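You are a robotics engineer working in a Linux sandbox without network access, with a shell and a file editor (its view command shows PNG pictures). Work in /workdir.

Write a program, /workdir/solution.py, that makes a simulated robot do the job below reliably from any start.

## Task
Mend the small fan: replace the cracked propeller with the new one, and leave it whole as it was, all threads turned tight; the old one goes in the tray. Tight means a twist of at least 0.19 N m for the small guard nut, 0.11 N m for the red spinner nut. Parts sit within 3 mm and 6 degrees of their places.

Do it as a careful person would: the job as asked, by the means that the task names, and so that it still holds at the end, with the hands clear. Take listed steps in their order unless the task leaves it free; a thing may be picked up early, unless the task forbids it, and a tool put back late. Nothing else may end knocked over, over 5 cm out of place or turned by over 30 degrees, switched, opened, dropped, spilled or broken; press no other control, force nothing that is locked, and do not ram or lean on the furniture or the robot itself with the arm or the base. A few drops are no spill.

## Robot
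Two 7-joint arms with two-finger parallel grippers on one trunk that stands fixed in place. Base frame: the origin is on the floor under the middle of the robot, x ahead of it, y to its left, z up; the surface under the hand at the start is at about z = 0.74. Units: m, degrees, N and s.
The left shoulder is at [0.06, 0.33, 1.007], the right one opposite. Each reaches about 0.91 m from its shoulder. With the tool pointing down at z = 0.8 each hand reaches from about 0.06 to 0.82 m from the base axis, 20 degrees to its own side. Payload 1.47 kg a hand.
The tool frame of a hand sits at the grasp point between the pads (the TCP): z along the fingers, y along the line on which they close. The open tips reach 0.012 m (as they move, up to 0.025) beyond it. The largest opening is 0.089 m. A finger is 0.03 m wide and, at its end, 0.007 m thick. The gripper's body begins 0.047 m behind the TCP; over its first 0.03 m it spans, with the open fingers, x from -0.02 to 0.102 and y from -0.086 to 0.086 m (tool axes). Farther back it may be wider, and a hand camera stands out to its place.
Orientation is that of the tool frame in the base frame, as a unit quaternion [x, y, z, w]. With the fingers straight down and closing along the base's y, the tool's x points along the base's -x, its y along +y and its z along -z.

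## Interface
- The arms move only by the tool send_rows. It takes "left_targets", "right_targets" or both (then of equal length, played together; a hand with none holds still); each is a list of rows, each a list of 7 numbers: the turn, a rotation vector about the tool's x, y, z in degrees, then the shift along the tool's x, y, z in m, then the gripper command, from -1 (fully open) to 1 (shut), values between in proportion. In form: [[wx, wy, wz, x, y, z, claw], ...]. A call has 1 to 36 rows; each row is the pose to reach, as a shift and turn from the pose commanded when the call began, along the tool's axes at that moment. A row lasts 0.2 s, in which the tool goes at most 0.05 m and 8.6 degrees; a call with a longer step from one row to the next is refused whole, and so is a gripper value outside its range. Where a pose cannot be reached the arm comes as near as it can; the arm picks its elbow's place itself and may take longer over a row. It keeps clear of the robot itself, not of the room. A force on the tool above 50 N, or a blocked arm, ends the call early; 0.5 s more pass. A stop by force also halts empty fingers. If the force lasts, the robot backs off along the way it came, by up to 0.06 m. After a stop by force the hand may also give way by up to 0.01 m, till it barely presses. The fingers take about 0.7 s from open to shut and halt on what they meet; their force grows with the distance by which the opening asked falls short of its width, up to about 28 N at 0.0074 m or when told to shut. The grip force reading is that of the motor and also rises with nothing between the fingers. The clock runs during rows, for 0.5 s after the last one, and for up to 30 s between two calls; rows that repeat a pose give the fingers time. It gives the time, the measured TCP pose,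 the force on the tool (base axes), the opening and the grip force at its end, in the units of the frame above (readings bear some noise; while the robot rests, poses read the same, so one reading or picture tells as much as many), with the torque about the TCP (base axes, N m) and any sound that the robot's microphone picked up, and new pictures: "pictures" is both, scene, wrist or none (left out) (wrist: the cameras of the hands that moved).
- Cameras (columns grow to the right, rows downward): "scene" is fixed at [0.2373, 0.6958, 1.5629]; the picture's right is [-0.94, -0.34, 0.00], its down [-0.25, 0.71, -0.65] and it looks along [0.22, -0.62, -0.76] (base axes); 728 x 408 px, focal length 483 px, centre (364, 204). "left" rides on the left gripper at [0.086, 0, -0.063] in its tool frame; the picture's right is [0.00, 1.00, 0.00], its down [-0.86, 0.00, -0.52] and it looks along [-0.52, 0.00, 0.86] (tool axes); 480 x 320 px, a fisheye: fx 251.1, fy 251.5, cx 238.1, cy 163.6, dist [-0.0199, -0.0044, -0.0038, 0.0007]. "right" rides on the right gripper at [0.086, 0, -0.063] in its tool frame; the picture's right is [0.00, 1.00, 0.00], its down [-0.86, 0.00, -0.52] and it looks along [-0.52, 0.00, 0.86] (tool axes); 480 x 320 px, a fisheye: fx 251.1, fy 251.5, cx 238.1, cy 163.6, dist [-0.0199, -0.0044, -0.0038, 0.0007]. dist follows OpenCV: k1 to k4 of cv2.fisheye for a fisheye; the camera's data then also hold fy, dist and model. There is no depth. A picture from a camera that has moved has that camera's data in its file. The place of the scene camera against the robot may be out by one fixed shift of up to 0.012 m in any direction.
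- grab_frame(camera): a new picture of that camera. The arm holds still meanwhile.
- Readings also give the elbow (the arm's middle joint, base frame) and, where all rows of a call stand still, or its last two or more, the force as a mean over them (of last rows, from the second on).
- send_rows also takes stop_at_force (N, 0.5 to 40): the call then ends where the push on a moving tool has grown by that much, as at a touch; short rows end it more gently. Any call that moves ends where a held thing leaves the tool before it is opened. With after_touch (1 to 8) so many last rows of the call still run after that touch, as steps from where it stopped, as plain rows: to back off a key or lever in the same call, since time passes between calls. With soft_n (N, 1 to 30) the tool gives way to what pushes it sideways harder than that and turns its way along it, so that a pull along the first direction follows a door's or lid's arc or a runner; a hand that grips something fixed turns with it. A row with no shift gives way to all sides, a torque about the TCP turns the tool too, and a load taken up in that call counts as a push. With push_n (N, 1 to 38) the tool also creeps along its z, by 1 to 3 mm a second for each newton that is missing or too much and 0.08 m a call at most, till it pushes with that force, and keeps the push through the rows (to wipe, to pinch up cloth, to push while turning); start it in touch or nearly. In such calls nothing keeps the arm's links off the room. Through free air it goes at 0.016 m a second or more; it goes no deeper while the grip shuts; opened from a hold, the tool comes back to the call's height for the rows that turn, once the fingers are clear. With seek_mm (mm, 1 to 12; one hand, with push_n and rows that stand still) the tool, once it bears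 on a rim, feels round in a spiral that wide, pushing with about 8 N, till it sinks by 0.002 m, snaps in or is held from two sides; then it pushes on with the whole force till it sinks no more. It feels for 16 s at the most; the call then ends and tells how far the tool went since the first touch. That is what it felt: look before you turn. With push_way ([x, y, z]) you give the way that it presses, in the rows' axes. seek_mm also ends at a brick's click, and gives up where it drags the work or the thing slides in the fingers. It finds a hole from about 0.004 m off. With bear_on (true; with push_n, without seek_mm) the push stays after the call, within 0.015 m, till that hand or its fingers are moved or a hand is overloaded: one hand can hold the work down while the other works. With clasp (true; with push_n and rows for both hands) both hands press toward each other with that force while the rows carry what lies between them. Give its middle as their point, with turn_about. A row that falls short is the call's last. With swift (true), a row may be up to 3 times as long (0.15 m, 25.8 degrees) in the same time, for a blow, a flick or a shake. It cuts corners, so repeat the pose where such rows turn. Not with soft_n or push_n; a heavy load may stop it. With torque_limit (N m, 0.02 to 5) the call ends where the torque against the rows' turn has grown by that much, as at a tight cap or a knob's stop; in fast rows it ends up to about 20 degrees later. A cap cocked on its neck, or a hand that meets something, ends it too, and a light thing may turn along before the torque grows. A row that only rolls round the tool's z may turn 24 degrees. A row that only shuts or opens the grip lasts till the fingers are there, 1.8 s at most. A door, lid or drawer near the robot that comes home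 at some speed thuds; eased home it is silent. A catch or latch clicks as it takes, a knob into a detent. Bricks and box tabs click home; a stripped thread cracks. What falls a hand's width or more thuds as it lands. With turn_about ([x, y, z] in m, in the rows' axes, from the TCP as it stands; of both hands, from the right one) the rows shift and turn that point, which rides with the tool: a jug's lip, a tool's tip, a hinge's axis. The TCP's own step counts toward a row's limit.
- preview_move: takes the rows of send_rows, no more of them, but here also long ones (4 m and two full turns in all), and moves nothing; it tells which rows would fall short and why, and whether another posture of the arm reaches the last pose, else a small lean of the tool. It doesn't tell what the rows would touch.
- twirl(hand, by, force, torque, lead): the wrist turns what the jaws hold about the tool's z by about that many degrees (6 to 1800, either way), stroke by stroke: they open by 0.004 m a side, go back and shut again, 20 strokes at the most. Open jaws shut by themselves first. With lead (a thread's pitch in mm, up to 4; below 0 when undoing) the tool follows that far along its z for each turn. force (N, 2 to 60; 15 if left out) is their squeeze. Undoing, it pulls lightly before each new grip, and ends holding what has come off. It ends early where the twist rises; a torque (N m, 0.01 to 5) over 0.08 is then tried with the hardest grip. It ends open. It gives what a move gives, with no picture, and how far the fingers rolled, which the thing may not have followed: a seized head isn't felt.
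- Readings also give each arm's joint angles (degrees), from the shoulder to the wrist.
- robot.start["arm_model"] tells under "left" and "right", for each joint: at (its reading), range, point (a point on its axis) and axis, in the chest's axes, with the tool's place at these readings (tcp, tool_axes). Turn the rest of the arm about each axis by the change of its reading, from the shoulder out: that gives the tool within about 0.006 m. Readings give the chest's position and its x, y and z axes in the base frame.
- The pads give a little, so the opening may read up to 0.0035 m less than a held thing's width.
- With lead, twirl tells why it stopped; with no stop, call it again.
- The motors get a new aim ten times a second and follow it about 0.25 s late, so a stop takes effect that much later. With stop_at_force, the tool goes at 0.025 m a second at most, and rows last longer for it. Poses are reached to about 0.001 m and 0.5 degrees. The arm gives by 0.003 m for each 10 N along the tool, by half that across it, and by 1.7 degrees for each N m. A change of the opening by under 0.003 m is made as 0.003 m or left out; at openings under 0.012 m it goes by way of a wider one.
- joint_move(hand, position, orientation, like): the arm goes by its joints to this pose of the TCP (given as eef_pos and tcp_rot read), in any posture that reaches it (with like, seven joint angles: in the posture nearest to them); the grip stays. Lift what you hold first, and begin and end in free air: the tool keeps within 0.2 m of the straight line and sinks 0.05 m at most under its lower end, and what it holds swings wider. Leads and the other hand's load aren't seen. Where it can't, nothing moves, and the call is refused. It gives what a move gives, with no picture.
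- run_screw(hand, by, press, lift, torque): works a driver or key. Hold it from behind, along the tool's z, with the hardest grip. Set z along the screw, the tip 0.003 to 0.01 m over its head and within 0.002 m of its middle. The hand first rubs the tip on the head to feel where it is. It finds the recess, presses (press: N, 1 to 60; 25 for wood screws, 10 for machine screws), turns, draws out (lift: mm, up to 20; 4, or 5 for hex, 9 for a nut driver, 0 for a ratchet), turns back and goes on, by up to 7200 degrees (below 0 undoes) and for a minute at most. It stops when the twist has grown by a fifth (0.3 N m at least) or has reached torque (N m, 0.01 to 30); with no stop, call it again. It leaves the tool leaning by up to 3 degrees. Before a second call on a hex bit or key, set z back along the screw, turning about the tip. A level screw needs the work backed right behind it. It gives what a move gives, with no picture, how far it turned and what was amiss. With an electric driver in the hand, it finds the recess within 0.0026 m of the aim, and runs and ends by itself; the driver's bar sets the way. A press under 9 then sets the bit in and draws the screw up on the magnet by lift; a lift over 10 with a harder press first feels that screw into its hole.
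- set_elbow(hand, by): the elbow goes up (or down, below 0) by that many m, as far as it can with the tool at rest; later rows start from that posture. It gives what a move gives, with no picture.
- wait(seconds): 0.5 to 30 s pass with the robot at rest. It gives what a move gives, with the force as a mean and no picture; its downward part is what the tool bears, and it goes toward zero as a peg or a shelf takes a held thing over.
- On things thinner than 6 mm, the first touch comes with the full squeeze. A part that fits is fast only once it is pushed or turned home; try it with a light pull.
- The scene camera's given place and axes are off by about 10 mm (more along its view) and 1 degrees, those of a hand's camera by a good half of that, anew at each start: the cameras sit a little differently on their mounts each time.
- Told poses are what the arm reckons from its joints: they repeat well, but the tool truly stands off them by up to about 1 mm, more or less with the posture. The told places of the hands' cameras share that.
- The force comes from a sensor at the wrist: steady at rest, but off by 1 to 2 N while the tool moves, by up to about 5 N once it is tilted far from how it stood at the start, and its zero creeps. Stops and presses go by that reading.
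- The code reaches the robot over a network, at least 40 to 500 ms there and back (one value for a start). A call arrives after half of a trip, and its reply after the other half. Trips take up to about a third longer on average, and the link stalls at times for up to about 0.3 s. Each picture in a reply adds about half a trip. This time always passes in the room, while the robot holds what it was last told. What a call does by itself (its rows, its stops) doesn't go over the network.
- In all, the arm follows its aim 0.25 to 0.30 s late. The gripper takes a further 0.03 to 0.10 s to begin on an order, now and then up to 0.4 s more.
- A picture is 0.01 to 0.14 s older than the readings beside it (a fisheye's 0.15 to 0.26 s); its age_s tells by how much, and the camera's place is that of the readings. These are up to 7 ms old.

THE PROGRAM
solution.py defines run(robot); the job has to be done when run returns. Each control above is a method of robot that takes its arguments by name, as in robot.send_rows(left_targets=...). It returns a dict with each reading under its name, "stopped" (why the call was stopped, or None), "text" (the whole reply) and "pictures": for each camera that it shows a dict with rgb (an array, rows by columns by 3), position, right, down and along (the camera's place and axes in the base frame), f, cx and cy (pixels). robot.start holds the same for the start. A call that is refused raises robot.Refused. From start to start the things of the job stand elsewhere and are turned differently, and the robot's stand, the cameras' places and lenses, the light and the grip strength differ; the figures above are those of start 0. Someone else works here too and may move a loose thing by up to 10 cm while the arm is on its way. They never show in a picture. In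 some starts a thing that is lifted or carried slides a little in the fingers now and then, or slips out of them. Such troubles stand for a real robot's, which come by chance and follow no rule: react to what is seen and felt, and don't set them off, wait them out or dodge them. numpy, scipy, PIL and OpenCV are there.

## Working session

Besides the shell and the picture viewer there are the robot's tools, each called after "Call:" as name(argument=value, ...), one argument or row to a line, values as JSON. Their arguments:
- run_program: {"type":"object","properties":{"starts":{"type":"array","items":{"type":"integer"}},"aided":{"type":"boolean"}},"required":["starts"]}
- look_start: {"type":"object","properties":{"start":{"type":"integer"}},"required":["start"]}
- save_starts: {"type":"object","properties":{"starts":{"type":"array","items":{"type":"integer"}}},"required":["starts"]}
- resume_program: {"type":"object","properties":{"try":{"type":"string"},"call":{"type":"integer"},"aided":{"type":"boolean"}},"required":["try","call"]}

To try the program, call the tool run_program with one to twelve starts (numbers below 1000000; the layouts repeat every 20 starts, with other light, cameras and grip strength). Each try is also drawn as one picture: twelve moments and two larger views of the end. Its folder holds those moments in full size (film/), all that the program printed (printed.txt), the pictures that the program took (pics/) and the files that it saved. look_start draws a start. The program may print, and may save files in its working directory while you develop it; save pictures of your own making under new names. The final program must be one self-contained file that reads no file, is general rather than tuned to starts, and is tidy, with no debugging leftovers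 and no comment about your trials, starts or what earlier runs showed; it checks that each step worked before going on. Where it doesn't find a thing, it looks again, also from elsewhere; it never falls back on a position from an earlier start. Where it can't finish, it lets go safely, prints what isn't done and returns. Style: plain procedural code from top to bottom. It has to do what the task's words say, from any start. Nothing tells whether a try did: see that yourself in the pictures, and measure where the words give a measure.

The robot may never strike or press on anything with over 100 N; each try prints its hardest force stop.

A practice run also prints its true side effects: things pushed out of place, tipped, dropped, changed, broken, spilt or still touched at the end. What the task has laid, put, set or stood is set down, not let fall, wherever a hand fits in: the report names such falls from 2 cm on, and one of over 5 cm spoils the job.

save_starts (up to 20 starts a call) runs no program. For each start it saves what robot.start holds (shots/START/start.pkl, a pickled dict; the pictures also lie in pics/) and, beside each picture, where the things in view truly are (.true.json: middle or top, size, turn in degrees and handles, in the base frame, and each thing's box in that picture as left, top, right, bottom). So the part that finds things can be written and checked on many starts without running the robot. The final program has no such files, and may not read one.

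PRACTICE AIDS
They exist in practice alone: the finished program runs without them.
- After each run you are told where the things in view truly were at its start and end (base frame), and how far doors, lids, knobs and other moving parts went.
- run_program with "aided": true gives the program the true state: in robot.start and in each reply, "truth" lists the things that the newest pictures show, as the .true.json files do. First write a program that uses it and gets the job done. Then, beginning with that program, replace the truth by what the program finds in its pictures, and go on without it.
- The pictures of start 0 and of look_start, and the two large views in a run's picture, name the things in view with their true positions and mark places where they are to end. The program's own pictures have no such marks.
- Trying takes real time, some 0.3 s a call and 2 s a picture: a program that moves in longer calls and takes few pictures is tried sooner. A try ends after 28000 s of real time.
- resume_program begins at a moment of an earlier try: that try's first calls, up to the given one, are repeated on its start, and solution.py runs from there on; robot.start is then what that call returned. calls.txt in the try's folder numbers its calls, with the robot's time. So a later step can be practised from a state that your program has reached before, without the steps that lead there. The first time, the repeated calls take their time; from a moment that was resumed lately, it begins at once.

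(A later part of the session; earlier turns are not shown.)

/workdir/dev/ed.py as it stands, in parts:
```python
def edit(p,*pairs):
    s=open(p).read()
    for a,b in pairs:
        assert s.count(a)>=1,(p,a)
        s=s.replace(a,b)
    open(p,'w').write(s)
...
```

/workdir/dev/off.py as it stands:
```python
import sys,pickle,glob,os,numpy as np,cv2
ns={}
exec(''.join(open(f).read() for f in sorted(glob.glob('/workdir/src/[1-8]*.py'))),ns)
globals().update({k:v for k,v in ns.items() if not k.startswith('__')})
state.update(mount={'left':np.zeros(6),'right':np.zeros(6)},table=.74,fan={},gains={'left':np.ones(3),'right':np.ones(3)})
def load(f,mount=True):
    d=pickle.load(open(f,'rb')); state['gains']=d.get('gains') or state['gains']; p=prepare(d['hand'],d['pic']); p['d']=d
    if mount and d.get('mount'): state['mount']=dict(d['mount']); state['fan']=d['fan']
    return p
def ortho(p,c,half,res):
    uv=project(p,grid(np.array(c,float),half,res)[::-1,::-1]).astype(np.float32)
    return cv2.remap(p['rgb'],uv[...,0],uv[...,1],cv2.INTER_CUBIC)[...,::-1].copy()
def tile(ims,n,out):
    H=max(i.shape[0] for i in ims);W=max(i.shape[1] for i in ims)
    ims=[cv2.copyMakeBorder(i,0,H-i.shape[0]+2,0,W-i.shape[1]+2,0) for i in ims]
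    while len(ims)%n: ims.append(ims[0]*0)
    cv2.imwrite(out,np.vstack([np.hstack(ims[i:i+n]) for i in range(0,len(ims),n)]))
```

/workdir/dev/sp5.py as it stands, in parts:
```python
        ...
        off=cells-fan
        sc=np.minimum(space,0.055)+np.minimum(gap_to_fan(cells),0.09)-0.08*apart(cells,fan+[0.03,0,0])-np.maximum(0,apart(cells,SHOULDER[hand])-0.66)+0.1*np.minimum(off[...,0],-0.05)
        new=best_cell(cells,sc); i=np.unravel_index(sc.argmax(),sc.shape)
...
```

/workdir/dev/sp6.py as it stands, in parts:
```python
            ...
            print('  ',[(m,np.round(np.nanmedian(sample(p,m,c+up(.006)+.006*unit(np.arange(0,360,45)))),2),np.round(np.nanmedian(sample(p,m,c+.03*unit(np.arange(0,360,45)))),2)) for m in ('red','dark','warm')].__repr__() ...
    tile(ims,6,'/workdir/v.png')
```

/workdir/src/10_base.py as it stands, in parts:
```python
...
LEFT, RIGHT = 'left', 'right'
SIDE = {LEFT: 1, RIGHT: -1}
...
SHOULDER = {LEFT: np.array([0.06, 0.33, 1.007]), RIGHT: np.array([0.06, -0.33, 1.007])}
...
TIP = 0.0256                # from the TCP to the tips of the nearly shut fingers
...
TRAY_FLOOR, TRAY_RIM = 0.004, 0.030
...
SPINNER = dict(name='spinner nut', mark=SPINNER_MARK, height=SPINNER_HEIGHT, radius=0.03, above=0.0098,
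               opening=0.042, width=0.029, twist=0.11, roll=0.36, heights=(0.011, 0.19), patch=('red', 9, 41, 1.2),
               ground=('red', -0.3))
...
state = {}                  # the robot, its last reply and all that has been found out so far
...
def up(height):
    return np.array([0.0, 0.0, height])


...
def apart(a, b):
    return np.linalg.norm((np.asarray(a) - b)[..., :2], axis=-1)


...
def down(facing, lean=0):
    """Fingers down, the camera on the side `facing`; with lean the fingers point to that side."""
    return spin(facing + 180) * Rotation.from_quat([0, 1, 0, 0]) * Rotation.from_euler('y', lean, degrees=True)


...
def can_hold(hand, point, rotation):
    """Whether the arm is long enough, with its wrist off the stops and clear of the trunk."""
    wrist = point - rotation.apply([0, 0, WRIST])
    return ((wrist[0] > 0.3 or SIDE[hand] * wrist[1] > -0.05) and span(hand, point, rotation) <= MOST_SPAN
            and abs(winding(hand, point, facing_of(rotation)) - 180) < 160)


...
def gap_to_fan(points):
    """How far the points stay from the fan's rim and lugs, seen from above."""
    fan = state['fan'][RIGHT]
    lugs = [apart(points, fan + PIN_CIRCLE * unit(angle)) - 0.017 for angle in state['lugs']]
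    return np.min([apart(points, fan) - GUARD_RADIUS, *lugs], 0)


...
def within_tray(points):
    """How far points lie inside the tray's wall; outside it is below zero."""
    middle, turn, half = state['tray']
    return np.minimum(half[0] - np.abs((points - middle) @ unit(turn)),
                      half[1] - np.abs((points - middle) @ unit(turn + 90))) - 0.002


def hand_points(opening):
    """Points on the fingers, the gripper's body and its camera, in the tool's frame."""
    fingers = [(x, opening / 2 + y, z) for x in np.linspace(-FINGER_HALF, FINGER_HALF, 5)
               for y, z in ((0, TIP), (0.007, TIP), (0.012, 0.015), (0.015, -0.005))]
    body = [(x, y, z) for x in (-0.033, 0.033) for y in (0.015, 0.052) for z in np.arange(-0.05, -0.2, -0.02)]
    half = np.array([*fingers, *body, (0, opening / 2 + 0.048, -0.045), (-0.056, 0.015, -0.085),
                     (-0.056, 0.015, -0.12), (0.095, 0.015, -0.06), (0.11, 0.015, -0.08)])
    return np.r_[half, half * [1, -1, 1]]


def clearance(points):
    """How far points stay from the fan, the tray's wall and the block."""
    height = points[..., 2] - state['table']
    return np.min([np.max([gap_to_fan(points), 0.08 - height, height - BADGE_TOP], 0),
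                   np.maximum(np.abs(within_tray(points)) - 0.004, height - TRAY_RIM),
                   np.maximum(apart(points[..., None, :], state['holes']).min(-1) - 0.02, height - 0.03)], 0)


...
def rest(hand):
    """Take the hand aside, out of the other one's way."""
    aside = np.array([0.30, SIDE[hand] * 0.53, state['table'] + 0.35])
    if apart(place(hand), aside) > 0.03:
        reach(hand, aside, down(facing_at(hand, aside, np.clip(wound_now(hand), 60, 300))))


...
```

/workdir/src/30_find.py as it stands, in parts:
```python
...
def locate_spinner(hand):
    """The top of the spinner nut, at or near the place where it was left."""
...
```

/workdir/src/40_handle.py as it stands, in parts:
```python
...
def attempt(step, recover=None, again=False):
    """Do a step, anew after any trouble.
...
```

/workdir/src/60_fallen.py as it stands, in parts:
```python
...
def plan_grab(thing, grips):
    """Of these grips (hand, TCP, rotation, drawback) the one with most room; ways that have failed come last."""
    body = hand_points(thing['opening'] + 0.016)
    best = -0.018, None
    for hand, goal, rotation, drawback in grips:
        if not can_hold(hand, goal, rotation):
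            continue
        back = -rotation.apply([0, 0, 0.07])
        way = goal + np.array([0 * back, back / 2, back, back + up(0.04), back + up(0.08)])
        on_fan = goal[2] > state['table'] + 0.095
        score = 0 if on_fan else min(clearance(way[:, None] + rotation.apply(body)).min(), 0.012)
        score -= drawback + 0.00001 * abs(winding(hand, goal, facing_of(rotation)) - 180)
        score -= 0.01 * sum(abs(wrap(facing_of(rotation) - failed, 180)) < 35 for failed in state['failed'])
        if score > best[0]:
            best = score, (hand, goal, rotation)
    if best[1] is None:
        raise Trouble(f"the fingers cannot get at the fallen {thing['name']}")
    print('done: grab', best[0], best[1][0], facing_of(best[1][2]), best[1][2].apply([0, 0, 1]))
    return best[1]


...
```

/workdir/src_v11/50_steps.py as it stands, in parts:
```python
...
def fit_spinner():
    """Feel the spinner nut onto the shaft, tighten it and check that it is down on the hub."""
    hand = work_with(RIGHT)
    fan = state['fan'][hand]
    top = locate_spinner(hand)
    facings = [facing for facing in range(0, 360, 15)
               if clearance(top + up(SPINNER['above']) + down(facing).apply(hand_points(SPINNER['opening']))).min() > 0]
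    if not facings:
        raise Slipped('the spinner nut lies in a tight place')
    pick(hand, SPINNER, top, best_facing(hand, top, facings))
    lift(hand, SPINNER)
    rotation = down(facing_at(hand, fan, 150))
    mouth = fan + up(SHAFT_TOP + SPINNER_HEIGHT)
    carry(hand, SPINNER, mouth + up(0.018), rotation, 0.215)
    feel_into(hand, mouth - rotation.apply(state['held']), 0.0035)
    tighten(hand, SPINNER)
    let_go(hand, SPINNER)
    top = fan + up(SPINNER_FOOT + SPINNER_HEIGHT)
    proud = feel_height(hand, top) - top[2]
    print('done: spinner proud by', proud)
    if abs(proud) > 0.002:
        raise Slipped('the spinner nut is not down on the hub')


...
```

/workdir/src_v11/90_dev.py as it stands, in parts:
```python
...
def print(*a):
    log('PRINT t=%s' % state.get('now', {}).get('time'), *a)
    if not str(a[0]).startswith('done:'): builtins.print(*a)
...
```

```bash
cd /workdir && cat > dev/f053.py <<'E'
from off import *
ims=[]
for f in ('205/p046','205/p050','216/p046','216/p074','216/p096','216/p083'):
    s,p=f.split('/'); P=load(f'/workdir/runs/053_start{s}/{p}.pkl'); im=P['rgb'][...,::-1].copy(); cv2.putText(im,f,(5,20),0,.6,(0,255,255),2); ims.append(im)
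tile(ims,3,'/workdir/v.png')
E
cd dev && python f053.py
```

```text
(no output)
```

View /workdir/v.png

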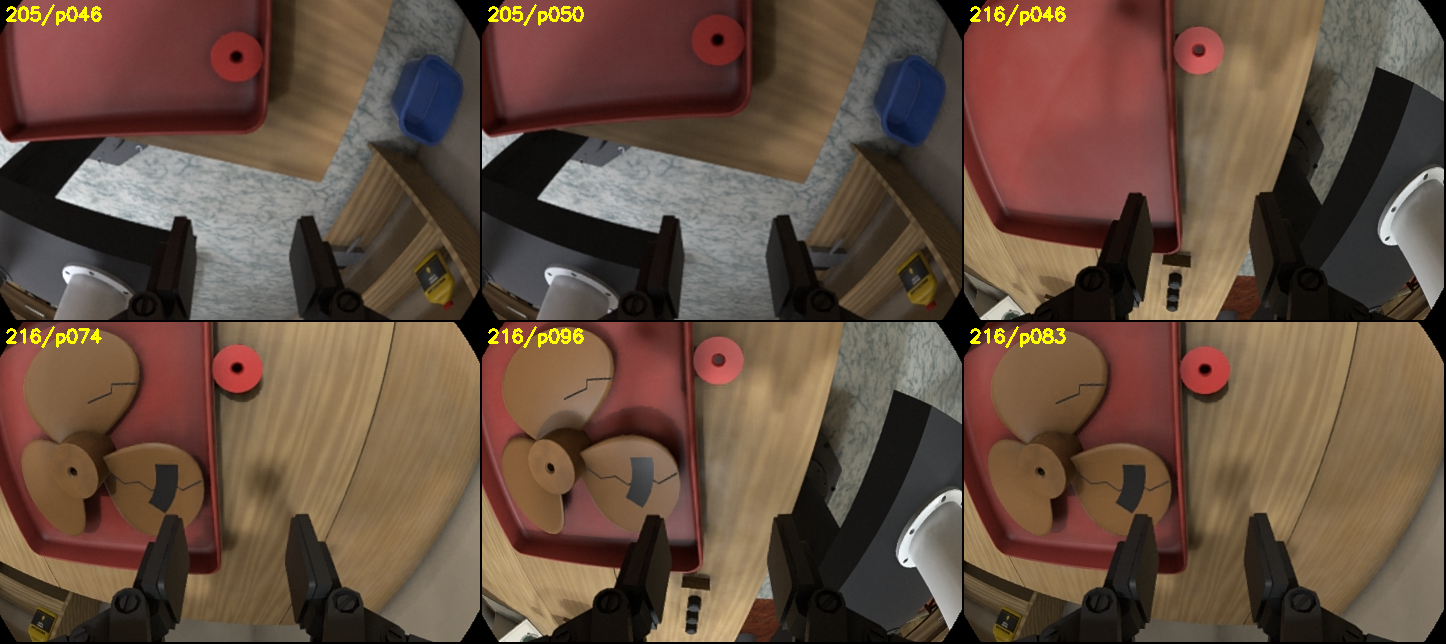

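```bash
cd /workdir && cat src/40_handle.py && sed -n 215,292p src/30_find.py && cat dev/x13.py
```

```text
# ---------------------------------------------------------------- handling

def note_held(hand, top):
    """The shut fingers centre a thing between them; along them it stays where it was seen."""
    state['held'] = attitude(hand).inv().apply(top - place(hand)) * [1, 0, 1]
    state['taken'] = place(hand), attitude(hand)


def held_top(hand):
    return place(hand) + attitude(hand).apply(state['held'])


def check_held(hand, thing):
    if reading(hand, 'opening') < thing['width'] - 0.006:
        raise Slipped(f"the {thing['name']} slipped out")


def let_go(hand, thing, rise=0.035):
    set_fingers(hand, thing['opening'])
    shift(hand, up(0.012), up(rise - 0.012), step=0.012)


def put_back(hand):
    """Leave what the hand holds where it was taken, or where it is if it does not come free, and draw back."""
    if state['opening'][hand] == 0 and reading(hand, 'opening') > 0.003 and 'taken' in state:
        point, rotation = state.pop('taken')
        if apart(place(hand), point) > 0.01 and not shift(hand, up(0.05), step=0.005, stop_at_force=8):
            travel(hand, point + up(0.05), rotation, HIGH)
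        touch(hand, point[2] - 0.005)
        set_fingers(hand, reading(hand, 'opening') + 0.012)
    if place(hand)[2] < state['table'] + CLEAR:
        shift(hand, attitude(hand).apply([0, 0, -0.05]), stop_at_force=8)


def attempt(step, recover=None, again=False):
    """Do a step, anew after any trouble.

    A thing that slips away, or is missed time after time, is recovered; with `again` the step is then redone.
    """
    action = step
    for number in range(10):
        try:
            action()
            if action is step or not again:
                return
            action = step
        except Missing:
            raise
        except Trouble as trouble:
            print(f'{trouble}; trying again')
            if recover and (isinstance(trouble, Slipped) or (action is step and number >= 2)):
                state['lost'], action = place(state['hand']), recover
            with suppress(Trouble):
                put_back(state['hand'])
    raise Trouble('too many tries have failed')


def grip(hand, thing, top):
    """From just above, take a round thing by its upper end and note where that sits in the tool's frame."""
    if lower(hand, top + up(thing['above']), step=0.003) and place(hand)[2] > top[2] + thing['above'] + 0.004:
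        shift(hand, up(0.02))
        raise Trouble(f"the fingers came down on the {thing['name']}")
    if abs(set_fingers(hand, 0) - thing['width']) > 0.003:
        let_go(hand, thing)
        raise Trouble(f"the fingers did not close on the {thing['name']}")
    note_held(hand, top)


def take(hand, thing, top, facing):
    """Grip a thing whose place is well known."""
    set_fingers(hand, thing['opening'])
    reach(hand, top, down(facing))
    move(hand, top + up(0.04), rotation=down(facing))
    grip(hand, thing, top)


def pick(hand, thing, top, facing):
    """Look closely at a thing that should be at `top` and grip it."""
    if beside_fan(top) and hand_gap(top, facing) < 0.002:
        raise Slipped(f"the {thing['name']} lies too near the fan")
    rotation = down(facing)
    set_fingers(hand, thing['opening'])
    reach(hand, top, rotation)
    top, _ = sight(hand, thing['mark'], top, rotation, [0.02, 0, 0.06], 0.012)
    if top is None:
        raise Trouble(f"the {thing['name']} is not where it was seen")
    move(hand, level(top, place(hand)[2] - 0.01), top + up(0.04), rotation=rotation)
    grip(hand, thing, top)


def lift(hand, thing, way=up(0.04)):
    """Lift the held thing and, if it lay low beside the fan, draw it out from under the rim."""
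    off = place(hand) - state['fan'][hand]
    out = max(0, 0.15 + thing['radius'] - apart(off + way, 0)) if off[2] < 0.11 else 0
    shift(hand, way, out * unit(bearing(off)), step=0.008)


def carry(hand, thing, top, rotation, height):
    """Take the held thing, by way of the TCP height given, to where its top is at `top`."""
    travel(hand, top - rotation.apply(state['held']), rotation, height, step=0.03, hold=2)
    check_held(hand, thing)


def set_down(hand, thing, foot, rotation, height):
    """Stand the held thing on the spot and note where its top is; False, still holding it, if it stays too high."""
    top = foot + up(thing['height'])
    carry(hand, thing, top + up(0.05), rotation, height)
    if not touch(hand, place(hand)[2] - 0.06, step=0.003):
        raise Trouble(f"nothing was felt under the {thing['name']}")
    if held_top(hand)[2] > top[2] + 0.013:
        check_held(hand, thing)
        return False
    state['at'][thing['name']] = level(held_top(hand), top[2])
    let_go(hand, thing)
    return True


def feel_into(hand, aim, depth, force=8):
    """Find a hole by touch and enter it `depth` deep. With the TCP at `aim` the held thing should just meet its mouth.

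    The highest touch marks the rim, so a thing that has slid down in the fingers is allowed for.
    """
    facing = facing_of(attitude(hand))
    rim = aim[2]
    for number, (x, y) in enumerate(((0, 0), (2.5, 0), (-2.5, 0), (0, 0), (0, 2), (0, -2), (5, 0), (-5, 0),
                                     (2.5, 2), (2.5, -2), (-2.5, 2), (-2.5, -2), (7.5, 0), (-7.5, 0), (0, 0))):
        spot = level(aim + (x * unit(facing) + y * unit(facing + 90)) / 1000, rim)
        if number:
            shift(hand, up(rim + 0.009 - place(hand)[2]), step=0.004)
        lower(hand, spot, depth + 0.002, step=0.001)
        rim = max(rim, place(hand)[2])
        if place(hand)[2] > rim - depth:
            press(hand, force, rim - depth - 0.0005, stride=0.002)
        if place(hand)[2] < rim - depth:
            return
    shift(hand, up(0.02))
    raise Trouble('the hole was not felt')


def feel_height(hand, top, beyond=0.006):
    """The height of a flat top, by a light touch with the shut fingers."""
    set_fingers(hand, 0)
    move(hand, top + up(TIP + np.clip(place(hand)[2] - top[2] - TIP, 0.014, 0.06)))
    lower(hand, top + up(TIP), beyond)
    height = place(hand)[2] - TIP
    shift(hand, up(0.03), step=0.015)
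    return height


# ---------------------------------------------------------------- pins

PIN_INSET = 0.004           # a pin is held this far off the pads' middle, to keep them clear of the guard's wires


def way_round(hand, angle, lean, hole):
    """Poses from over a lug to over a hole of the block: round the fan, low, and with the camera turned outward."""
    fan = state['fan'][hand]
    turn = wrap(bearing(hole - fan) - angle)
    poses = []
    wound = winding(hand, fan + PIN_CIRCLE * unit(angle), angle)
    for part in np.linspace(0, 1, 21):
        radius = np.interp(part, [0, 0.15, 0.8, 1], [PIN_CIRCLE, 0.18, 0.18, apart(hole, fan)])
        point = fan + radius * unit(angle + turn * part) + up(np.interp(part, [0.15, 0.4], [0.2, 0.09]))
        wound = np.clip(wound + wrap(winding(hand, point, angle + turn * part) - wound), 14, 346)
        poses.append((point, within_reach(hand, point, down(facing_at(hand, point, wound), lean))))
    row = bearing(state['holes'][2] - state['holes'][0])
    facing = min(row, row + 180, key=lambda facing: abs(winding(hand, hole, facing) - wound))
    return poses + [(point, down(facing, lean))]


def plan_pin(angle, hole):
    """Which hand takes the pin at this lug, how it leans to reach it and which way it goes to the block."""
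    for lean in range(0, 32, 2):
        for hand in (RIGHT, LEFT):
            over = state['fan'][hand] + (PIN_CIRCLE + PIN_INSET) * unit(angle) + up(0.195)
            if (span(hand, over, down(angle, lean)) <= MOST_SPAN and abs(winding(hand, over, angle) - 180) < 166
                    and span(hand, hole + up(0.06), down(0)) <= MOST_SPAN):
                home = state['fan'][hand] + PIN_CIRCLE * unit(angle) + up(TAB_TOP + PIN_HEAD)
                way = way_round(hand, angle, lean, hole)
                return dict(hand=hand, angle=angle, lean=lean, home=home, hole=hole, way=way)
    raise Trouble('a pin is out of reach')


def grip_pin(hand, top, rotation, depth, beyond):
    """Look closely at a pin that should stand at `top` and grip its head, `depth` deep or as deep as it goes."""
    set_fingers(hand, PIN['opening'])
    reach(hand, top - rotation.apply([0.035, 0, 0.08]), rotation)
    top, _ = sight(hand, PIN_MARK, top, rotation, [0.035, 0, 0.08], 0.008)
    if top is None:
        raise Slipped('a pin is not where it should be')
    goal = top - up(depth) + PIN_INSET * unit(facing_of(rotation)) - rotation.apply([0, 0, TIP])
    move(hand, level(goal, place(hand)[2] - 0.02), goal + up(0.02), rotation=rotation, step=0.03)
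    lower(hand, goal, beyond)
    if place(hand)[2] > goal[2] + depth - 0.005 or abs(set_fingers(hand, 0) - PIN['width']) > 0.002:
        let_go(hand, PIN)
        raise Trouble('the fingers did not get a pin')
    note_held(hand, top)
    return top


def insert_pin(hand, mouth, rotation, force, trust):
    """From above a hole, feel the held pin's shank into it; `trust` is the weight of the hole as now seen."""
    move(hand, mouth + up(0.054) - rotation.apply(state['held']), rotation=rotation, step=0.02, hold=2)
    seen = find_round(look(hand), HOLE_MARK, mouth, 0.006)
    check_held(hand, PIN)
    if seen is not None:
        mouth = mouth + trust * (seen - mouth)
    aim = mouth + up(PIN_HEAD + PIN_SHANK) - rotation.apply(state['held'])
    move(hand, aim + up(0.014), rotation=rotation, step=0.01)
    check_held(hand, PIN)
    feel_into(hand, aim, 0.0038, force)


def stand_pin(hand, pin, rotation, trust):
    """Leave the held pin standing in its hole of the block."""
    insert_pin(hand, pin['hole'], rotation, 8, trust)
    touch(hand, place(hand)[2] - 0.012, force=5)
    let_go(hand, dict(PIN, opening=0.03), 0.05)
    top = pin['hole'] + up(PIN_HEAD)
    if sight(hand, PIN_MARK, top, rotation, rotation.inv().apply(top - place(hand)), 0.005)[0] is None:
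        raise Slipped('a pin does not stand in the block')


def park_pin(pin, top=None):
    """Draw a pin out of its lug and stand it in the block; `top` is given if it stands loose on the lug."""
    hand = work_with(pin['hand'])
    seen = grip_pin(hand, pin['home'] if top is None else top, down(pin['angle'], pin['lean']),
                    TAB_TOP + PIN_HEAD - LUG_TOP, 0.003)
    if top is None:
        pin.update(home=seen, grip=place(hand))
    shift(hand, up(0.036), step=0.003)
    check_held(hand, PIN)
    follow(hand, pin['way'][1:])
    stand_pin(hand, pin, pin['way'][-1][1], 1.0)


def take_from_block(pin, top):
    hand = work_with(pin['hand'])
    depth = PIN_HEAD - 0.0012 - (FINGER_HALF + PIN_INSET) * np.sin(np.radians(pin['lean']))
    grip_pin(hand, top, pin['way'][-1][1], depth, 0)
    shift(hand, up(0.02), step=0.005)
    return hand


def press_pin(pin, snapped):
    """Press the pin's head with the shut fingers unless it is home; True if it is then as low as it was at first."""
    hand, rotation = pin['hand'], down(pin['angle'], pin['lean'])
    set_fingers(hand, 0)
    inset = min(PIN_INSET + 0.002 * pin['lean'], FINGER_HALF - 0.002)
    goal = pin['home'] + inset * unit(pin['angle']) - rotation.apply([0, 0, TIP])
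    goal += up(min(FINGER_HALF, inset + PIN_RADIUS) * np.sin(np.radians(pin['lean'])))
    move(hand, goal + up(0.013), rotation=rotation, hold=1)
    lower(hand, goal, 0.004)
    print('done: pin stands', snapped, place(hand)[2] - goal[2])
    if place(hand)[2] > goal[2] + 0.0055:
        raise Slipped('a pin stands too high in its lug to be pressed')
    if not snapped or place(hand)[2] > goal[2] + 0.001:
        snapped = press(hand, 38, goal[2] - 0.003)
        move(hand, goal + up(0.008), rotation=rotation, hold=1)
        lower(hand, goal, 0.004)
    proud = place(hand)[2] - goal[2]
    print('done: pin pressed', snapped, proud)
    shift(hand, up(0.03), step=0.01)
    return -0.003 < proud < (0.002 if snapped else 0.001)


def fit_pin(pin):
    """Fetch a pin from the block and press it home in its lug."""
    hand = take_from_block(pin, pin['hole'] + up(PIN_HEAD))
    follow(hand, pin['way'][:0:-1])
    rotation = down(pin['angle'], pin['lean'])
    insert_pin(hand, pin['home'] - up(PIN_HEAD), rotation, 12, 0.6)
    snapped = press(hand, 30, pin['home'][2] - rotation.apply(state['held'])[2] + 0.0015)
    let_go(hand, PIN, 0.026)
    for _ in range(3):
        if press_pin(pin, snapped):
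            return
        grip_pin(hand, pin['home'] + up(0.005), rotation, 0.011, 0)
        let_go(hand, PIN, 0.026)
    raise Trouble('a pin did not go home')


# ---------------------------------------------------------------- threads

def twirl(hand, thing, **options):
    text = take_reply(state['robot'].twirl(hand=hand, **options))['text']
    state['opening'][hand] = 0 if 'still held' in text else thing['opening']
    return text


def unscrew(hand):
    for _ in range(6):
        if 'still held' in twirl(hand, SPINNER, by=-1500, force=28, lead=-1):
            return
    raise Trouble('the spinner nut did not come off')


def withstands(hand, twist):
    """Whether the nut between the fingers stands up to this twist within a few degrees."""
    set_fingers(hand, 0)
    zero = reading(hand, 'torque')[2]
    for _ in range(6):
        send(hand, [[0, 0, 0.5, 0, 0, 0]] * 3)
        if reading(hand, 'torque')[2] - zero > twist:
            return True
    return False


def tighten(hand, nut):
    """Run the nut down and make sure that it is tighter than asked."""
    for _ in range(7):
        text = twirl(hand, nut, by=1500, force=20, lead=1, torque=1.4 * nut['twist'])
        if 'rose to the torque' in text and withstands(hand, 1.3 * nut['twist']):
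            return
    let_go(hand, nut)
    raise Trouble(f"the {nut['name']} did not get tight")


            facing = best_facing(hand, holes[1], bearing(holes[2] - holes[0]) + np.array([0, 180]))
            picture = view_from(hand, holes[1], down(facing), [0.02, 0, 0.09])
            holes = [find_round(picture, HOLE_MARK, hole, 0.008) for hole in holes]
            if all(hole is not None for hole in holes):
                return sorted(holes, key=lambda hole: -hole[1])
    raise Trouble('the pin block was not found')


def locate_tray(hand):
    for picture in survey(hand):
        tray = find_tray(picture, state['fan'][hand] + [0, -0.28, 0])
        if tray is not None:
            return tray
    raise Trouble('the tray was not found')


def locate_new_propeller(hand):
    """The top of the new propeller's hub and the direction of its blades."""
    fan = state['fan'][hand]
    for picture in survey(hand):
        hub = find_propeller(picture, fan + [0, 0.3, 0], 0.36)
        if hub is not None:
            facing = best_facing(hand, hub + up(0.2), bearing(hub - fan) + np.array([-40, 0, 40]))
            picture = view_from(hand, hub, down(facing), [-0.02, 0, 0.21])
            hub = find_propeller(picture, hub, 0.16)
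            hub = None if hub is None else find_round(picture, BORE_MARK, hub, 0.03)
            if hub is not None:
                return hub, blade_turn(picture, 'green', hub)
    raise Trouble('the new propeller was not found')


def locate_guard(hand):
    """The badge of the front guard on the table and the direction of its tabs."""
    around = state['at'][GUARD['name']]
    tops = grid(around, 0.2, 0.003)
    for picture in views_round(hand, around):
        scores = badge_scores(picture, tops)
        if scores.max() > 0.15:
            rotation = down(state['lugs'][0] + 300)
            top, picture = sight(hand, BADGE_MARK, best_cell(tops, scores), rotation, [-0.01, 0, 0.14], 0.02)
            if top is not None:
                return top, tab_turn(picture, top)
    raise Trouble('the front guard was not found')


def locate_spinner(hand):
    """The top of the spinner nut, at or near the place where it was left."""
    around = state['at'][SPINNER['name']]
    for picture in views_round(hand, around):
        top = find_round(picture, SPINNER_MARK, around, 0.14)
        if top is not None:
            return top
    raise Trouble('the spinner nut was not found')


def spot_for_guard(hand):
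    """The free place on the table with most room for the guard's rim and tabs."""
    fan = state['fan'][hand]
    cells = grid(fan + [0, 0.38, 0.018], 0.39, 0.004)
    space = np.minimum(room(list(survey(hand)), cells, 0.028), gap_to_fan(cells))
    gaps = [space - GUARD_RADIUS]
    for angle in state['lugs']:
        tab = np.round(-0.131 * unit(angle)[:2] / 0.004).astype(int)
        gaps.append(np.roll(space, tab, (0, 1)) - 0.009)
    gap = np.where(apart(cells, SHOULDER[hand]) < 0.64, np.min(gaps, 0), -1)
    return level(best_cell(cells, np.minimum(gap, 0.04) - 0.03 * apart(cells, fan)), fan[2])


def spot_for_spinner(hand):
    """A free place beside the fan, if possible well back from the table's edge, as the nut can roll."""
    fan = state['fan'][hand]
    cells = grid(fan + [0, -0.25, 0.008], 0.3, 0.004)
    space = np.minimum(room(list(survey(hand, (0, 1))), cells), apart(cells, state['holes'][1]) - 0.05)
    score = np.minimum(space, 0.055) + np.minimum(gap_to_fan(cells), 0.09) - 0.05 * apart(cells, fan)
    score -= np.interp(cells[..., 0] - fan[0], [-0.3, -0.05, 0.07, 0.3], [0.04, 0, 0, 0.2])
    score -= np.maximum(0, apart(cells, SHOULDER[hand]) - 0.62)
    return level(best_cell(cells, score), fan[2])



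# ---- practice harness: drops the spinner nut during its carries
RANGE = dict(take_spinner_off=(7, 20), fit_spinner=(5, 18))
_inj = dict(left=None, rng=None, done=set())
def inject(k, where):
    parts = [p for p in where.split('/') if p not in ('fit_spinner_on_propeller',)]
    if parts[0] not in RANGE or parts[0] in _inj['done']: return False
    key = [a for a in k if a.endswith('_targets')][0]; hand = key[:-8]; rows = k[key]
    if _inj['rng'] is None: _inj['rng'] = np.random.default_rng(int(state['fan'][RIGHT][0] * 1e8))
    held = rows[0][6] > .99 and 0.005 < reading(hand, 'opening') and 'set_fingers' not in parts
    if not held or 'stop_at_force' in k or 'withstands' in parts or 'feel_into' in parts or 'press' in parts:
        if 'set_fingers' in parts: _inj['left'] = None
        return False
    if _inj['left'] is None: _inj['left'] = int(_inj['rng'].integers(*RANGE[parts[0]]))
    if _inj['left'] >= len(rows):
        _inj['left'] -= len(rows); return False
    n = _inj['left']; _inj['done'].add(parts[0])
    rows = [list(r) for r in (rows + rows[-1:] * 3)[:n + 3]][:36]
    rows[n][6] = 1 - 2 * (float(reading(hand, 'opening')) + 0.012) / FULL_OPENING
    k[key] = rows
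    return True
_search = search
def search(thing, *a, **k):
    log('PRINT LOST', thing['name'], state['lost'] - state['fan'][RIGHT])
    return _search(thing, *a, **k)
```

```bash
cd /workdir/dev && python - <<'E'
import re
s=open('sp5.py').read()
s=s.replace("sc=np.minimum(space,0.055)+np.minimum(gap_to_fan(cells),0.09)-0.08*apart(cells,fan+[0.03,0,0])-np.maximum(0,apart(cells,SHOULDER[hand])-0.66)+0.1*np.minimum(off[...,0],-0.05)",
"sc=np.minimum(space,0.055)+np.minimum(gap_to_fan(cells),0.09)-np.interp(apart(cells,fan),[0,0.26,0.6],[0,0.013,0.12])-np.interp(off[...,0],[-0.3,-0.05,0.07,0.3],[0.04,0,0,0.2])-np.maximum(0,apart(cells,SHOULDER[hand])-0.62)")
open('sp8.py','w').write(s)
E
python sp8.py
```

```text
0 [ 0.45 -0.07] old [-0.188 -0.11 ] new [-0.18 -0.11] space 0.057 gap 0.091 reach 0.26
1 [0.51 0.03] old [-0.188 -0.11 ] new [ 0.   -0.21] space 0.06 gap 0.09 reach 0.47
2 [0.55 0.08] old [-0.192 -0.114] new [-0.18 -0.11] space 0.057 gap 0.091 reach 0.43
3 [0.45 0.03] old [-0.188 -0.114] new [-0.012 -0.21 ] space 0.056 gap 0.09 reach 0.41
4 [ 0.55 -0.07] old [-0.188 -0.11 ] new [ 0.   -0.21] space 0.066 gap 0.09 reach 0.5
5 [0.55 0.03] old [-0.188 -0.106] new [-0.18 -0.11] space 0.056 gap 0.091 reach 0.4
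6 [ 0.5  -0.02] old [ 0.076 -0.21 ] new [ 0.06  -0.202] space 0.059 gap 0.091 reach 0.52
7 [0.6  0.03] old [-0.188 -0.11 ] new [-0.064 -0.222] space 0.046 gap 0.096 reach 0.5
8 [0.56 0.03] old [-0.192 -0.102] new [-0.04  -0.238] space 0.056 gap 0.114 reach 0.47
9 [ 0.46 -0.07] old [-0.188 -0.114] new [-0.18 -0.11] space 0.057 gap 0.091 reach 0.26
10 [0.45 0.03] old [-0.172 -0.326] new [-0.172 -0.122] space 0.043 gap 0.091 reach 0.33
11 [0.56 0.08] old [-0.188 -0.114] new [-0.048 -0.23 ] space 0.057 gap 0.104 reach 0.48
12 [ 0.55 -0.02] old [-0.188 -0.106] new [-0.18 -0.11] space 0.057 gap 0.091 reach 0.37
13 [ 0.51 -0.02] old [-0.196 -0.098] new [ 0.   -0.21] space 0.056 gap 0.09 reach 0.46
14 [ 0.45 -0.12] old [-0.188 -0.106] new [-0.052 -0.214] space 0.054 gap 0.088 reach 0.34
15 [0.6  0.03] old [-0.188 -0.106] new [-0.184 -0.102] space 0.06 gap 0.09 reach 0.44
16 [0.5  0.03] old [-0.188 -0.11 ] new [-0.18 -0.11] space 0.056 gap 0.091 reach 0.36
17 [0.51 0.03] old [-0.188 -0.114] new [-0.016 -0.21 ] space 0.056 gap 0.091 reach 0.45
18 [ 0.45 -0.02] old [-0.188 -0.106] new [-0.032 -0.226] space 0.056 gap 0.103 reach 0.37
19 [ 0.51 -0.02] old [-0.188 -0.106] new [-0.18 -0.11] space 0.056 gap 0.091 reach 0.33
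```

View /workdir/v.png

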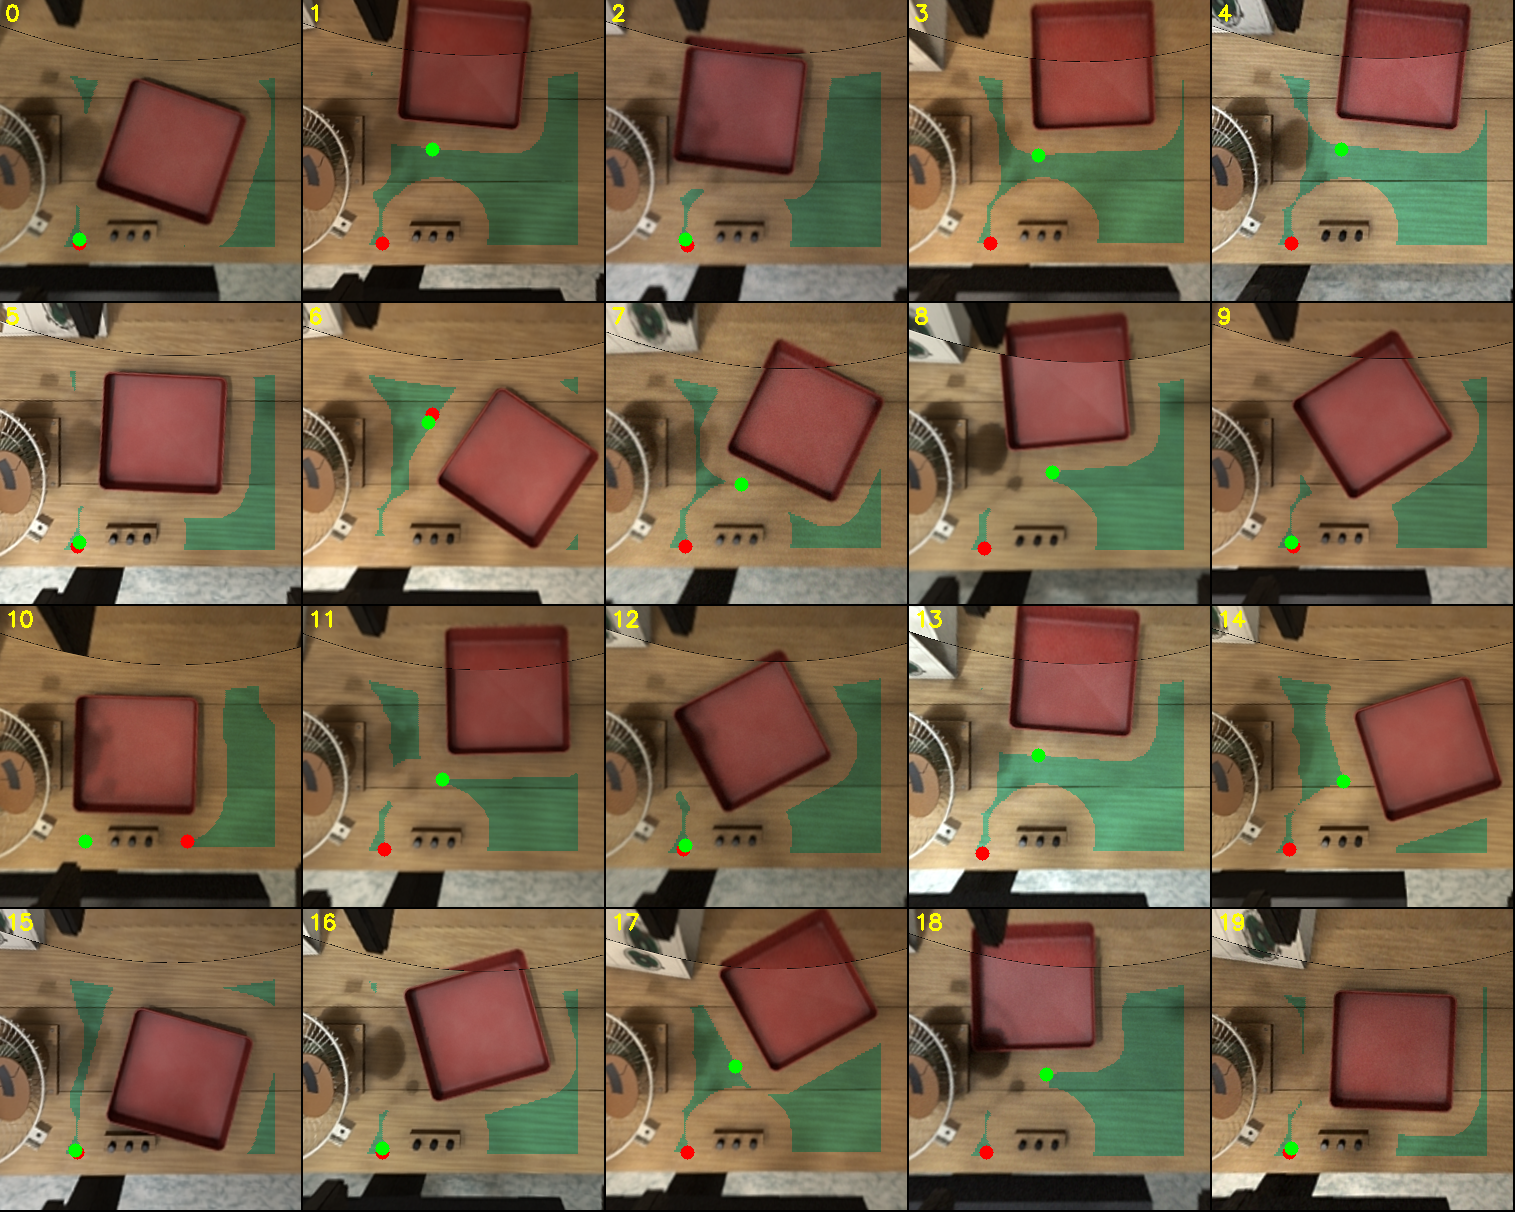

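```bash
cd /workdir && python - <<'E'
import sys; sys.path.insert(0,'dev')
from ed import edit
edit('src/30_find.py',
("""    score = np.minimum(space, 0.055) + np.minimum(gap_to_fan(cells), 0.09) - 0.05 * apart(cells, fan)
""","""    score = np.minimum(space, 0.055) + np.minimum(gap_to_fan(cells), 0.09)
    score -= np.interp(apart(cells, fan), [0, 0.26, 0.6], [0, 0.013, 0.12])
"""))
edit('src/10_base.py',
("""def hand_points(opening):""",'''def astride(point, rotation, opening):
    """Whether the tray's wall stands between the fingertips, so that they would take the tray along."""
    tips = point + rotation.apply([[0, -opening / 2, TIP], [0, opening / 2, TIP]])
    return within_tray(tips).prod() < 0 and tips[:, 2].min() < state['table'] + TRAY_RIM


def hand_points(opening):'''))
edit('src/60_fallen.py',
("""        if not can_hold(hand, goal, rotation):
            continue
        back""","""        if not can_hold(hand, goal, rotation) or astride(goal, rotation, thing['opening'] + 0.016):
            continue
        back"""))
edit('src/50_steps.py',
("""    facings = [facing for facing in range(0, 360, 15)
               if clearance(top + up(SPINNER['above']) + down(facing).apply(hand_points(SPINNER['opening']))).min() > 0]
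""","""    goal, opening = top + up(SPINNER['above']), SPINNER['opening']
    facings = [facing for facing in range(0, 360, 15) if not astride(goal, down(facing), opening)
               and clearance(goal + down(facing).apply(hand_points(opening))).min() > 0]
"""))
E
grep -n "def find_tray" -A32 src/30_find.py; grep -n "state\['tray'\]" src/*.py
```

```text
119:def find_tray(picture, around):
120-    """The tray's middle, its turn and its half sides, or None."""
121-    cells = grid(level(around, state['table'] + TRAY_RIM), 0.36, 0.002)
122-    red = sample(picture, 'red', cells) > 0.5
123-    patch = largest_patch(cv2.morphologyEx(red.astype(np.uint8), cv2.MORPH_OPEN, np.ones((3, 3), np.uint8)) > 0)
124-    if patch.sum() * 0.002 ** 2 < 0.02:
125-        return None
126-    middle, sides, turn = cv2.minAreaRect((cells[patch][:, :2] * 1000).astype(np.float32))
127-    if min(sides) < 210 or max(sides) > 280:
128-        return None
129-    return level(np.array(middle) / 1000, state['table']), turn, np.array(sides) / 2000
130-
131-
132-def find_block(picture, around):
133-    """The three holes of the pin block, or None."""
134-    cells = grid(level(around, state['table'] + BLOCK_TOP), 0.2, 0.0015)
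135-    scores = contrast(picture, HOLE_MARK, cells, 0.003)
136-    peaks = (scores == cv2.dilate(scores, np.ones((7, 7)))) & (scores > 0.2)
137-    peaks &= sample(picture, 'warm', cells + [0.008, 0, 0]) > 0.3
138-    holes, scores = cells[peaks], scores[peaks]
139-    best, found = 0, None
140-    for middle, score in zip(holes, scores):
141-        ends = np.flatnonzero(np.abs(apart(holes, middle) - HOLE_PITCH) < 0.004)
142-        for a in ends:
143-            for b in ends:
144-                if apart((holes[a] + holes[b]) / 2, middle) < 0.002 and min(score, scores[a], scores[b]) > best:
145-                    best, found = min(score, scores[a], scores[b]), [holes[a], middle, holes[b]]
146-    return found
147-
148-
149-def blade_turn(picture, measure, hub):
150-    """The direction of a propeller's blades, up to a third of a turn."""
151-    angles = np.arange(0, 360, 3.0)
src/10_base.py:186:    middle, turn, half = state['tray']
src/30_find.py:297:    middle = state['tray'][0] + up(TRAY_FLOOR)
src/50_steps.py:48:    state['tray'] = locate_tray(hand)
src/50_steps.py:63:    state['tray'] = locate_tray(hand)
src/60_fallen.py:33:    state['tray'] = locate_tray(work_with(RIGHT))
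src/60_fallen.py:284:    state['tray'] = locate_tray(hand)
```

```bash
cd /workdir && cat src/90_dev.py dev/build.sh; ls runs/053_start205 | head; ls runs/053_start205/*.pkl | wc -l; grep -n "slipped" -B3 -A3 runs/053_start205/log.txt | cut -c1-200 | head -30;  grep -n "slipped" -B3 -A3 runs/053_start216/log.txt | cut -c1-200 | head -30; head -40 dev/x12.py
```

```text
# ======================= dev wrapper =======================
import pickle, sys, builtins, traceback, time as _time
_real_run = globals().get('experiment', None) or run
_LOG = open('log.txt', 'w')
def log(*a):
    _LOG.write(' '.join(str(np.round(x, 4).tolist()) if isinstance(x, (np.ndarray, float, np.floating)) else str(x) for x in a) + '\n'); _LOG.flush()
def print(*a):
    log('PRINT t=%s' % state.get('now', {}).get('time'), *a)
    if not str(a[0]).startswith('done:'): builtins.print(*a)
def _stack():
    out = []; f = sys._getframe(2)
    while f and f.f_code.co_name not in ('run', 'experiment'):
        if f.f_code.co_name not in ('send', 'follow', 'call', '<listcomp>', 'attempt', '<genexpr>'): out.append(f.f_code.co_name)
        f = f.f_back
    return '/'.join(out[::-1])
class _Proxy:
    def __init__(s, r): s.r = r; s.start = r.start; s.Refused = r.Refused; s.n = 0; s.k = 0
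    def __getattr__(s, name):
        def call(**k):
            s.k += 1
            where = _stack()
            slip = name == 'send_rows' and 'inject' in globals() and inject(k, where)
            r = getattr(s.r, name)(**k)
            if slip:
                s.r.wait(seconds=2); r = dict(r); r['text'] += '\nINJECTED: the held thing left the tool'
            if name == 'grab_frame':
                cam = k['camera']; s.n += 1
                pic = dict(r['pictures'][cam])
                pickle.dump(dict(pic=pic, hand=cam, truth=r.get('truth'), where=where, mount=state.get('mount'), gains=state.get('gains'), fan=state.get('fan'), lost=state.get('lost'), spot=state.get('spot'), at=state.get('at'), pins=state.get('pins'), blades=state.get('blades'), holes=state.get('holes'), lugs=state.get('lugs'), tray=state.get('tray'), table=state['table'],
                                 r={a: b for a, b in state.get('now', {}).items() if a not in ('pictures', 'truth', 'arm_model')}), open('p%03d.pkl' % s.n, 'wb'))
                state['truth'] = r.get('truth')
                log('#%d pic p%03d %s %s' % (s.k, s.n, cam, where))
                return r
            h = k.get('hand') or ('left' if 'left_targets' in k else 'right' if 'right_targets' in k else state.get('last_hand', 'left'))
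            state['last_hand'] = h
            extra = [l.replace("the force on the tool changed by as much as was asked; the commanded pose now lies on the row's line, as far along as the tool got", 'TOUCH')[:170] for l in r['text'].split('\n') if not l.startswith(('time', 'left_', 'right_', 'chest', 'left joints', 'right joints', 'stops so far'))]
            q = Rotation.from_quat(r[h + '_tcp_rot']); z = q.apply([0, 0, 1])
            log('#%d t%.1f %s %s %s' % (s.k, r['time'], h[0].upper(), where, '' if name == 'send_rows' else name), 'p', np.array(r[h + '_eef_pos']), 'fac %.1f tilt %.1f' % (wrap(facing_of(q)), np.degrees(np.arccos(min(1, -z[2])))), 'F', r[h + '_wrist_force'], 'Tz', r[h + '_torque'][2], 'w', r[h + '_opening'], 'J %d %d %d %d' % tuple(np.array(r[h + '_joint angles'])[[0, 1, 2, 6]]), extra or '')
            return r
        return call
def run(robot):
    try:
        _real_run(_Proxy(robot))
    except Exception as e:
        log(traceback.format_exc()); builtins.print('CRASH', repr(e)[:200])
#!/bin/bash
# build.sh final | dev [experiment]
cd /workdir
if [ "$1" = final ]; then cat src/[1-8]*.py | grep -v "print('done:" > solution.py
else cat src/[1-8]*.py ${2:+dev/$2.py} src/90_dev.py > solution.py; fi
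python -m py_compile solution.py && wc -l solution.py
calls.txt
film
film.png
log.txt
p001.pkl
p002.pkl
p003.pkl
p004.pkl
p005.pkl
p006.pkl
96
162-#162 t462.1 R take_spinner_off/unscrew/twirl twirl p [0.5543, 0.0296, 0.9285] fac -154.7 tilt 0.7 F [0.1, 0.0, -0.7] Tz -0.01 w 0.0285 J 6 35 40 -156 ['fingers rolled: -540.0', 'strokes: 4', 'stop
163-#163 t463.4 R take_spinner_off/shift  p [0.5541, 0.03, 0.9435] fac -154.6 tilt 0.7 F [0.1, -0.2, -0.4] Tz -0.01 w 0.0285 J 6 34 40 -156 
164-#164 t465.8 R take_spinner_off/set_down/carry/travel/move  p [0.5424, -0.1955, 0.9551] fac 170.2 tilt 0.4 F [0.2, -0.3, -0.4] Tz -0.01 w 0.0 J -17 7 34 -151 ['heard: thud', 'INJECTED: the held thi
165:PRINT t=465.8 the held thing slipped out; trying again
166-#165 t471.0 R put_back/shift  p [0.5426, -0.1952, 1.0047] fac 170.2 tilt 0.3 F [0.1, 0.0, -0.3] Tz 0.0 w 0.0 J -17 5 34 -152 
167-PRINT LOST spinner nut [-0.0115, -0.2258, 0.2167]
168-#166 t472.4 R recover_spinner/search/search/locate_tray/survey/set_fingers  p [0.5426, -0.1952, 1.0047] fac 170.2 tilt 0.3 F [0.1, 0.1, -0.6] Tz -0.01 w 0.0887 J -17 5 34 -152 
161-#161 t473.3 R take_spinner_off/unscrew/twirl twirl p [0.5045, 0.0302, 0.93] fac -135.3 tilt 0.6 F [0.4, -0.1, 0.2] Tz -0.01 w 0.0283 J 2 27 44 -172 ['fingers rolled: -360.0', 'strokes: 3', 'stoppe
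162-#162 t474.7 R take_spinner_off/shift  p [0.5045, 0.0297, 0.9448] fac -135.3 tilt 0.6 F [0.2, -0.2, 0.2] Tz 0.01 w 0.0283 J 1 26 45 -172 
163-#163 t479.1 R take_spinner_off/set_down/carry/travel/move  p [0.4617, -0.4565, 0.9543] fac 135.1 tilt 0.3 F [0.0, -0.3, 0.4] Tz 0.0 w 0.0 J -34 -8 16 -155 ['heard: thud', 'INJECTED: the held thing
164:PRINT t=479.1 the held thing slipped out; trying again
165-#164 t484.6 R put_back/shift  p [0.4614, -0.4568, 1.0044] fac 135.2 tilt 0.4 F [-0.1, -0.1, 0.5] Tz 0.0 w 0.0 J -38 -11 19 -156 
166-PRINT LOST spinner nut [-0.0431, -0.4857, 0.2152]
167-#165 t486.2 R recover_spinner/search/search/locate_tray/survey/set_fingers  p [0.4615, -0.4568, 1.0042] fac 135.2 tilt 0.3 F [-0.1, 0.1, 0.6] Tz -0.01 w 0.0888 J -38 -11 19 -156 

def restore(robot, pattern):
    import pickle, glob
    for f in sorted(glob.glob('/workdir/runs/' + pattern + '/p*.pkl')):
        d = pickle.load(open(f, 'rb'))
        if d.get('lost') is not None and min(np.linalg.norm(d['lost'] - robot.start[h + '_eef_pos']) for h in SIDE) < .002: break
    else: raise Exception('no match')
    state.clear()
    hand = min(SIDE, key=lambda h: np.linalg.norm(d['lost'] - robot.start[h + '_eef_pos']))
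    state.update(robot=robot, now=robot.start, hand=hand, table=d['table'], fan=d['fan'], at=d.get('at') or {}, failed=[], fitted=False, holes=d['holes'], lugs=d['lugs'], tray=d['tray'], blades=d.get('blades'),
                 opening={LEFT: .05, RIGHT: .05}, mount=d['mount'], gains=d.get('gains') or {LEFT: np.ones(3), RIGHT: np.ones(3)}, lost=d['lost'], spot=d.get('spot'))
    state['pins'] = d.get('pins') or [plan_pin(angle, hole) for angle, hole in zip(state['lugs'], state['holes'])]
def snap(name):
    r = state['robot'].r.grab_frame(camera='scene')
    cv2.imwrite(name + '.png', r['pictures']['scene']['rgb'][..., ::-1])
    log('TRUTH', name, [(t['centre'], t['tilt'], t['yaw']) for t in r.get('truth') or [] if 'front guard' in t['name']])

def experiment(robot):
    restore(robot, '036*')
    pin = state['pins'][0]
    import re
    run = '036_start200' if state['fan'][RIGHT][0] < .5 else '036_start202'
    L = open('/workdir/runs/%s/log.txt' % run).read().split('INJECTED')[0].split('\n')
    pin['grip'] = np.array(eval(re.search(r' p (\[.*?\])', [l for l in L if 'grip_pin/set_fingers' in l][-1]).group(1)))
    attempt(partial(recover_pin, pin), partial(recover_pin, pin))
```

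```bash
cd /workdir && cat > dev/x14.py <<'E'

def restore(robot, pattern):
    import pickle, glob
    for f in sorted(glob.glob('/workdir/runs/' + pattern + '/p*.pkl')):
        d = pickle.load(open(f, 'rb'))
        if d.get('lost') is not None and min(np.linalg.norm(d['lost'] - robot.start[h + '_eef_pos']) for h in SIDE) < .002: break
    else: raise Exception('no match')
    state.clear()
    hand = min(SIDE, key=lambda h: np.linalg.norm(d['lost'] - robot.start[h + '_eef_pos']))
    state.update(robot=robot, now=robot.start, hand=hand, table=d['table'], fan=d['fan'], at=d.get('at') or {}, failed=[], fitted=False, holes=d['holes'], lugs=d['lugs'], tray=d['tray'], blades=d.get('blades'), decoys=[],
                 opening={LEFT: .05, RIGHT: .05}, mount=d['mount'], gains=d.get('gains') or {LEFT: np.ones(3), RIGHT: np.ones(3)}, lost=d['lost'], spot=d.get('spot'))
    state['pins'] = d.get('pins')

def experiment(robot):
    restore(robot, '053*')
    attempt(recover_spinner, recover_spinner)
    print('recovered', state['at'][SPINNER['name']], locate_spinner(RIGHT))
    rest(RIGHT)
E
dev/build.sh dev x14; for s in 205 216 210; do grep -n "INJECTED" runs/053_start$s/log.txt | cut -c1-60; grep -n -B1 -A1 "wait" runs/053_start$s/calls.txt | head -4; done
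```

```text
1958 solution.py
164:#164 t465.8 R take_spinner_off/set_down/carry/travel/mov
164-164 465.8 s send_rows
165:165 468.4 s wait
166-166 471.0 s send_rows
163:#163 t479.1 R take_spinner_off/set_down/carry/travel/mov
163-163 479.1 s send_rows
164:164 481.8 s wait
165-165 484.6 s send_rows
165:#165 t486.9 R take_spinner_off/set_down/carry/travel/mov
165-165 486.9 s send_rows
166:166 489.6 s wait
167-167 492.4 s send_rows
```

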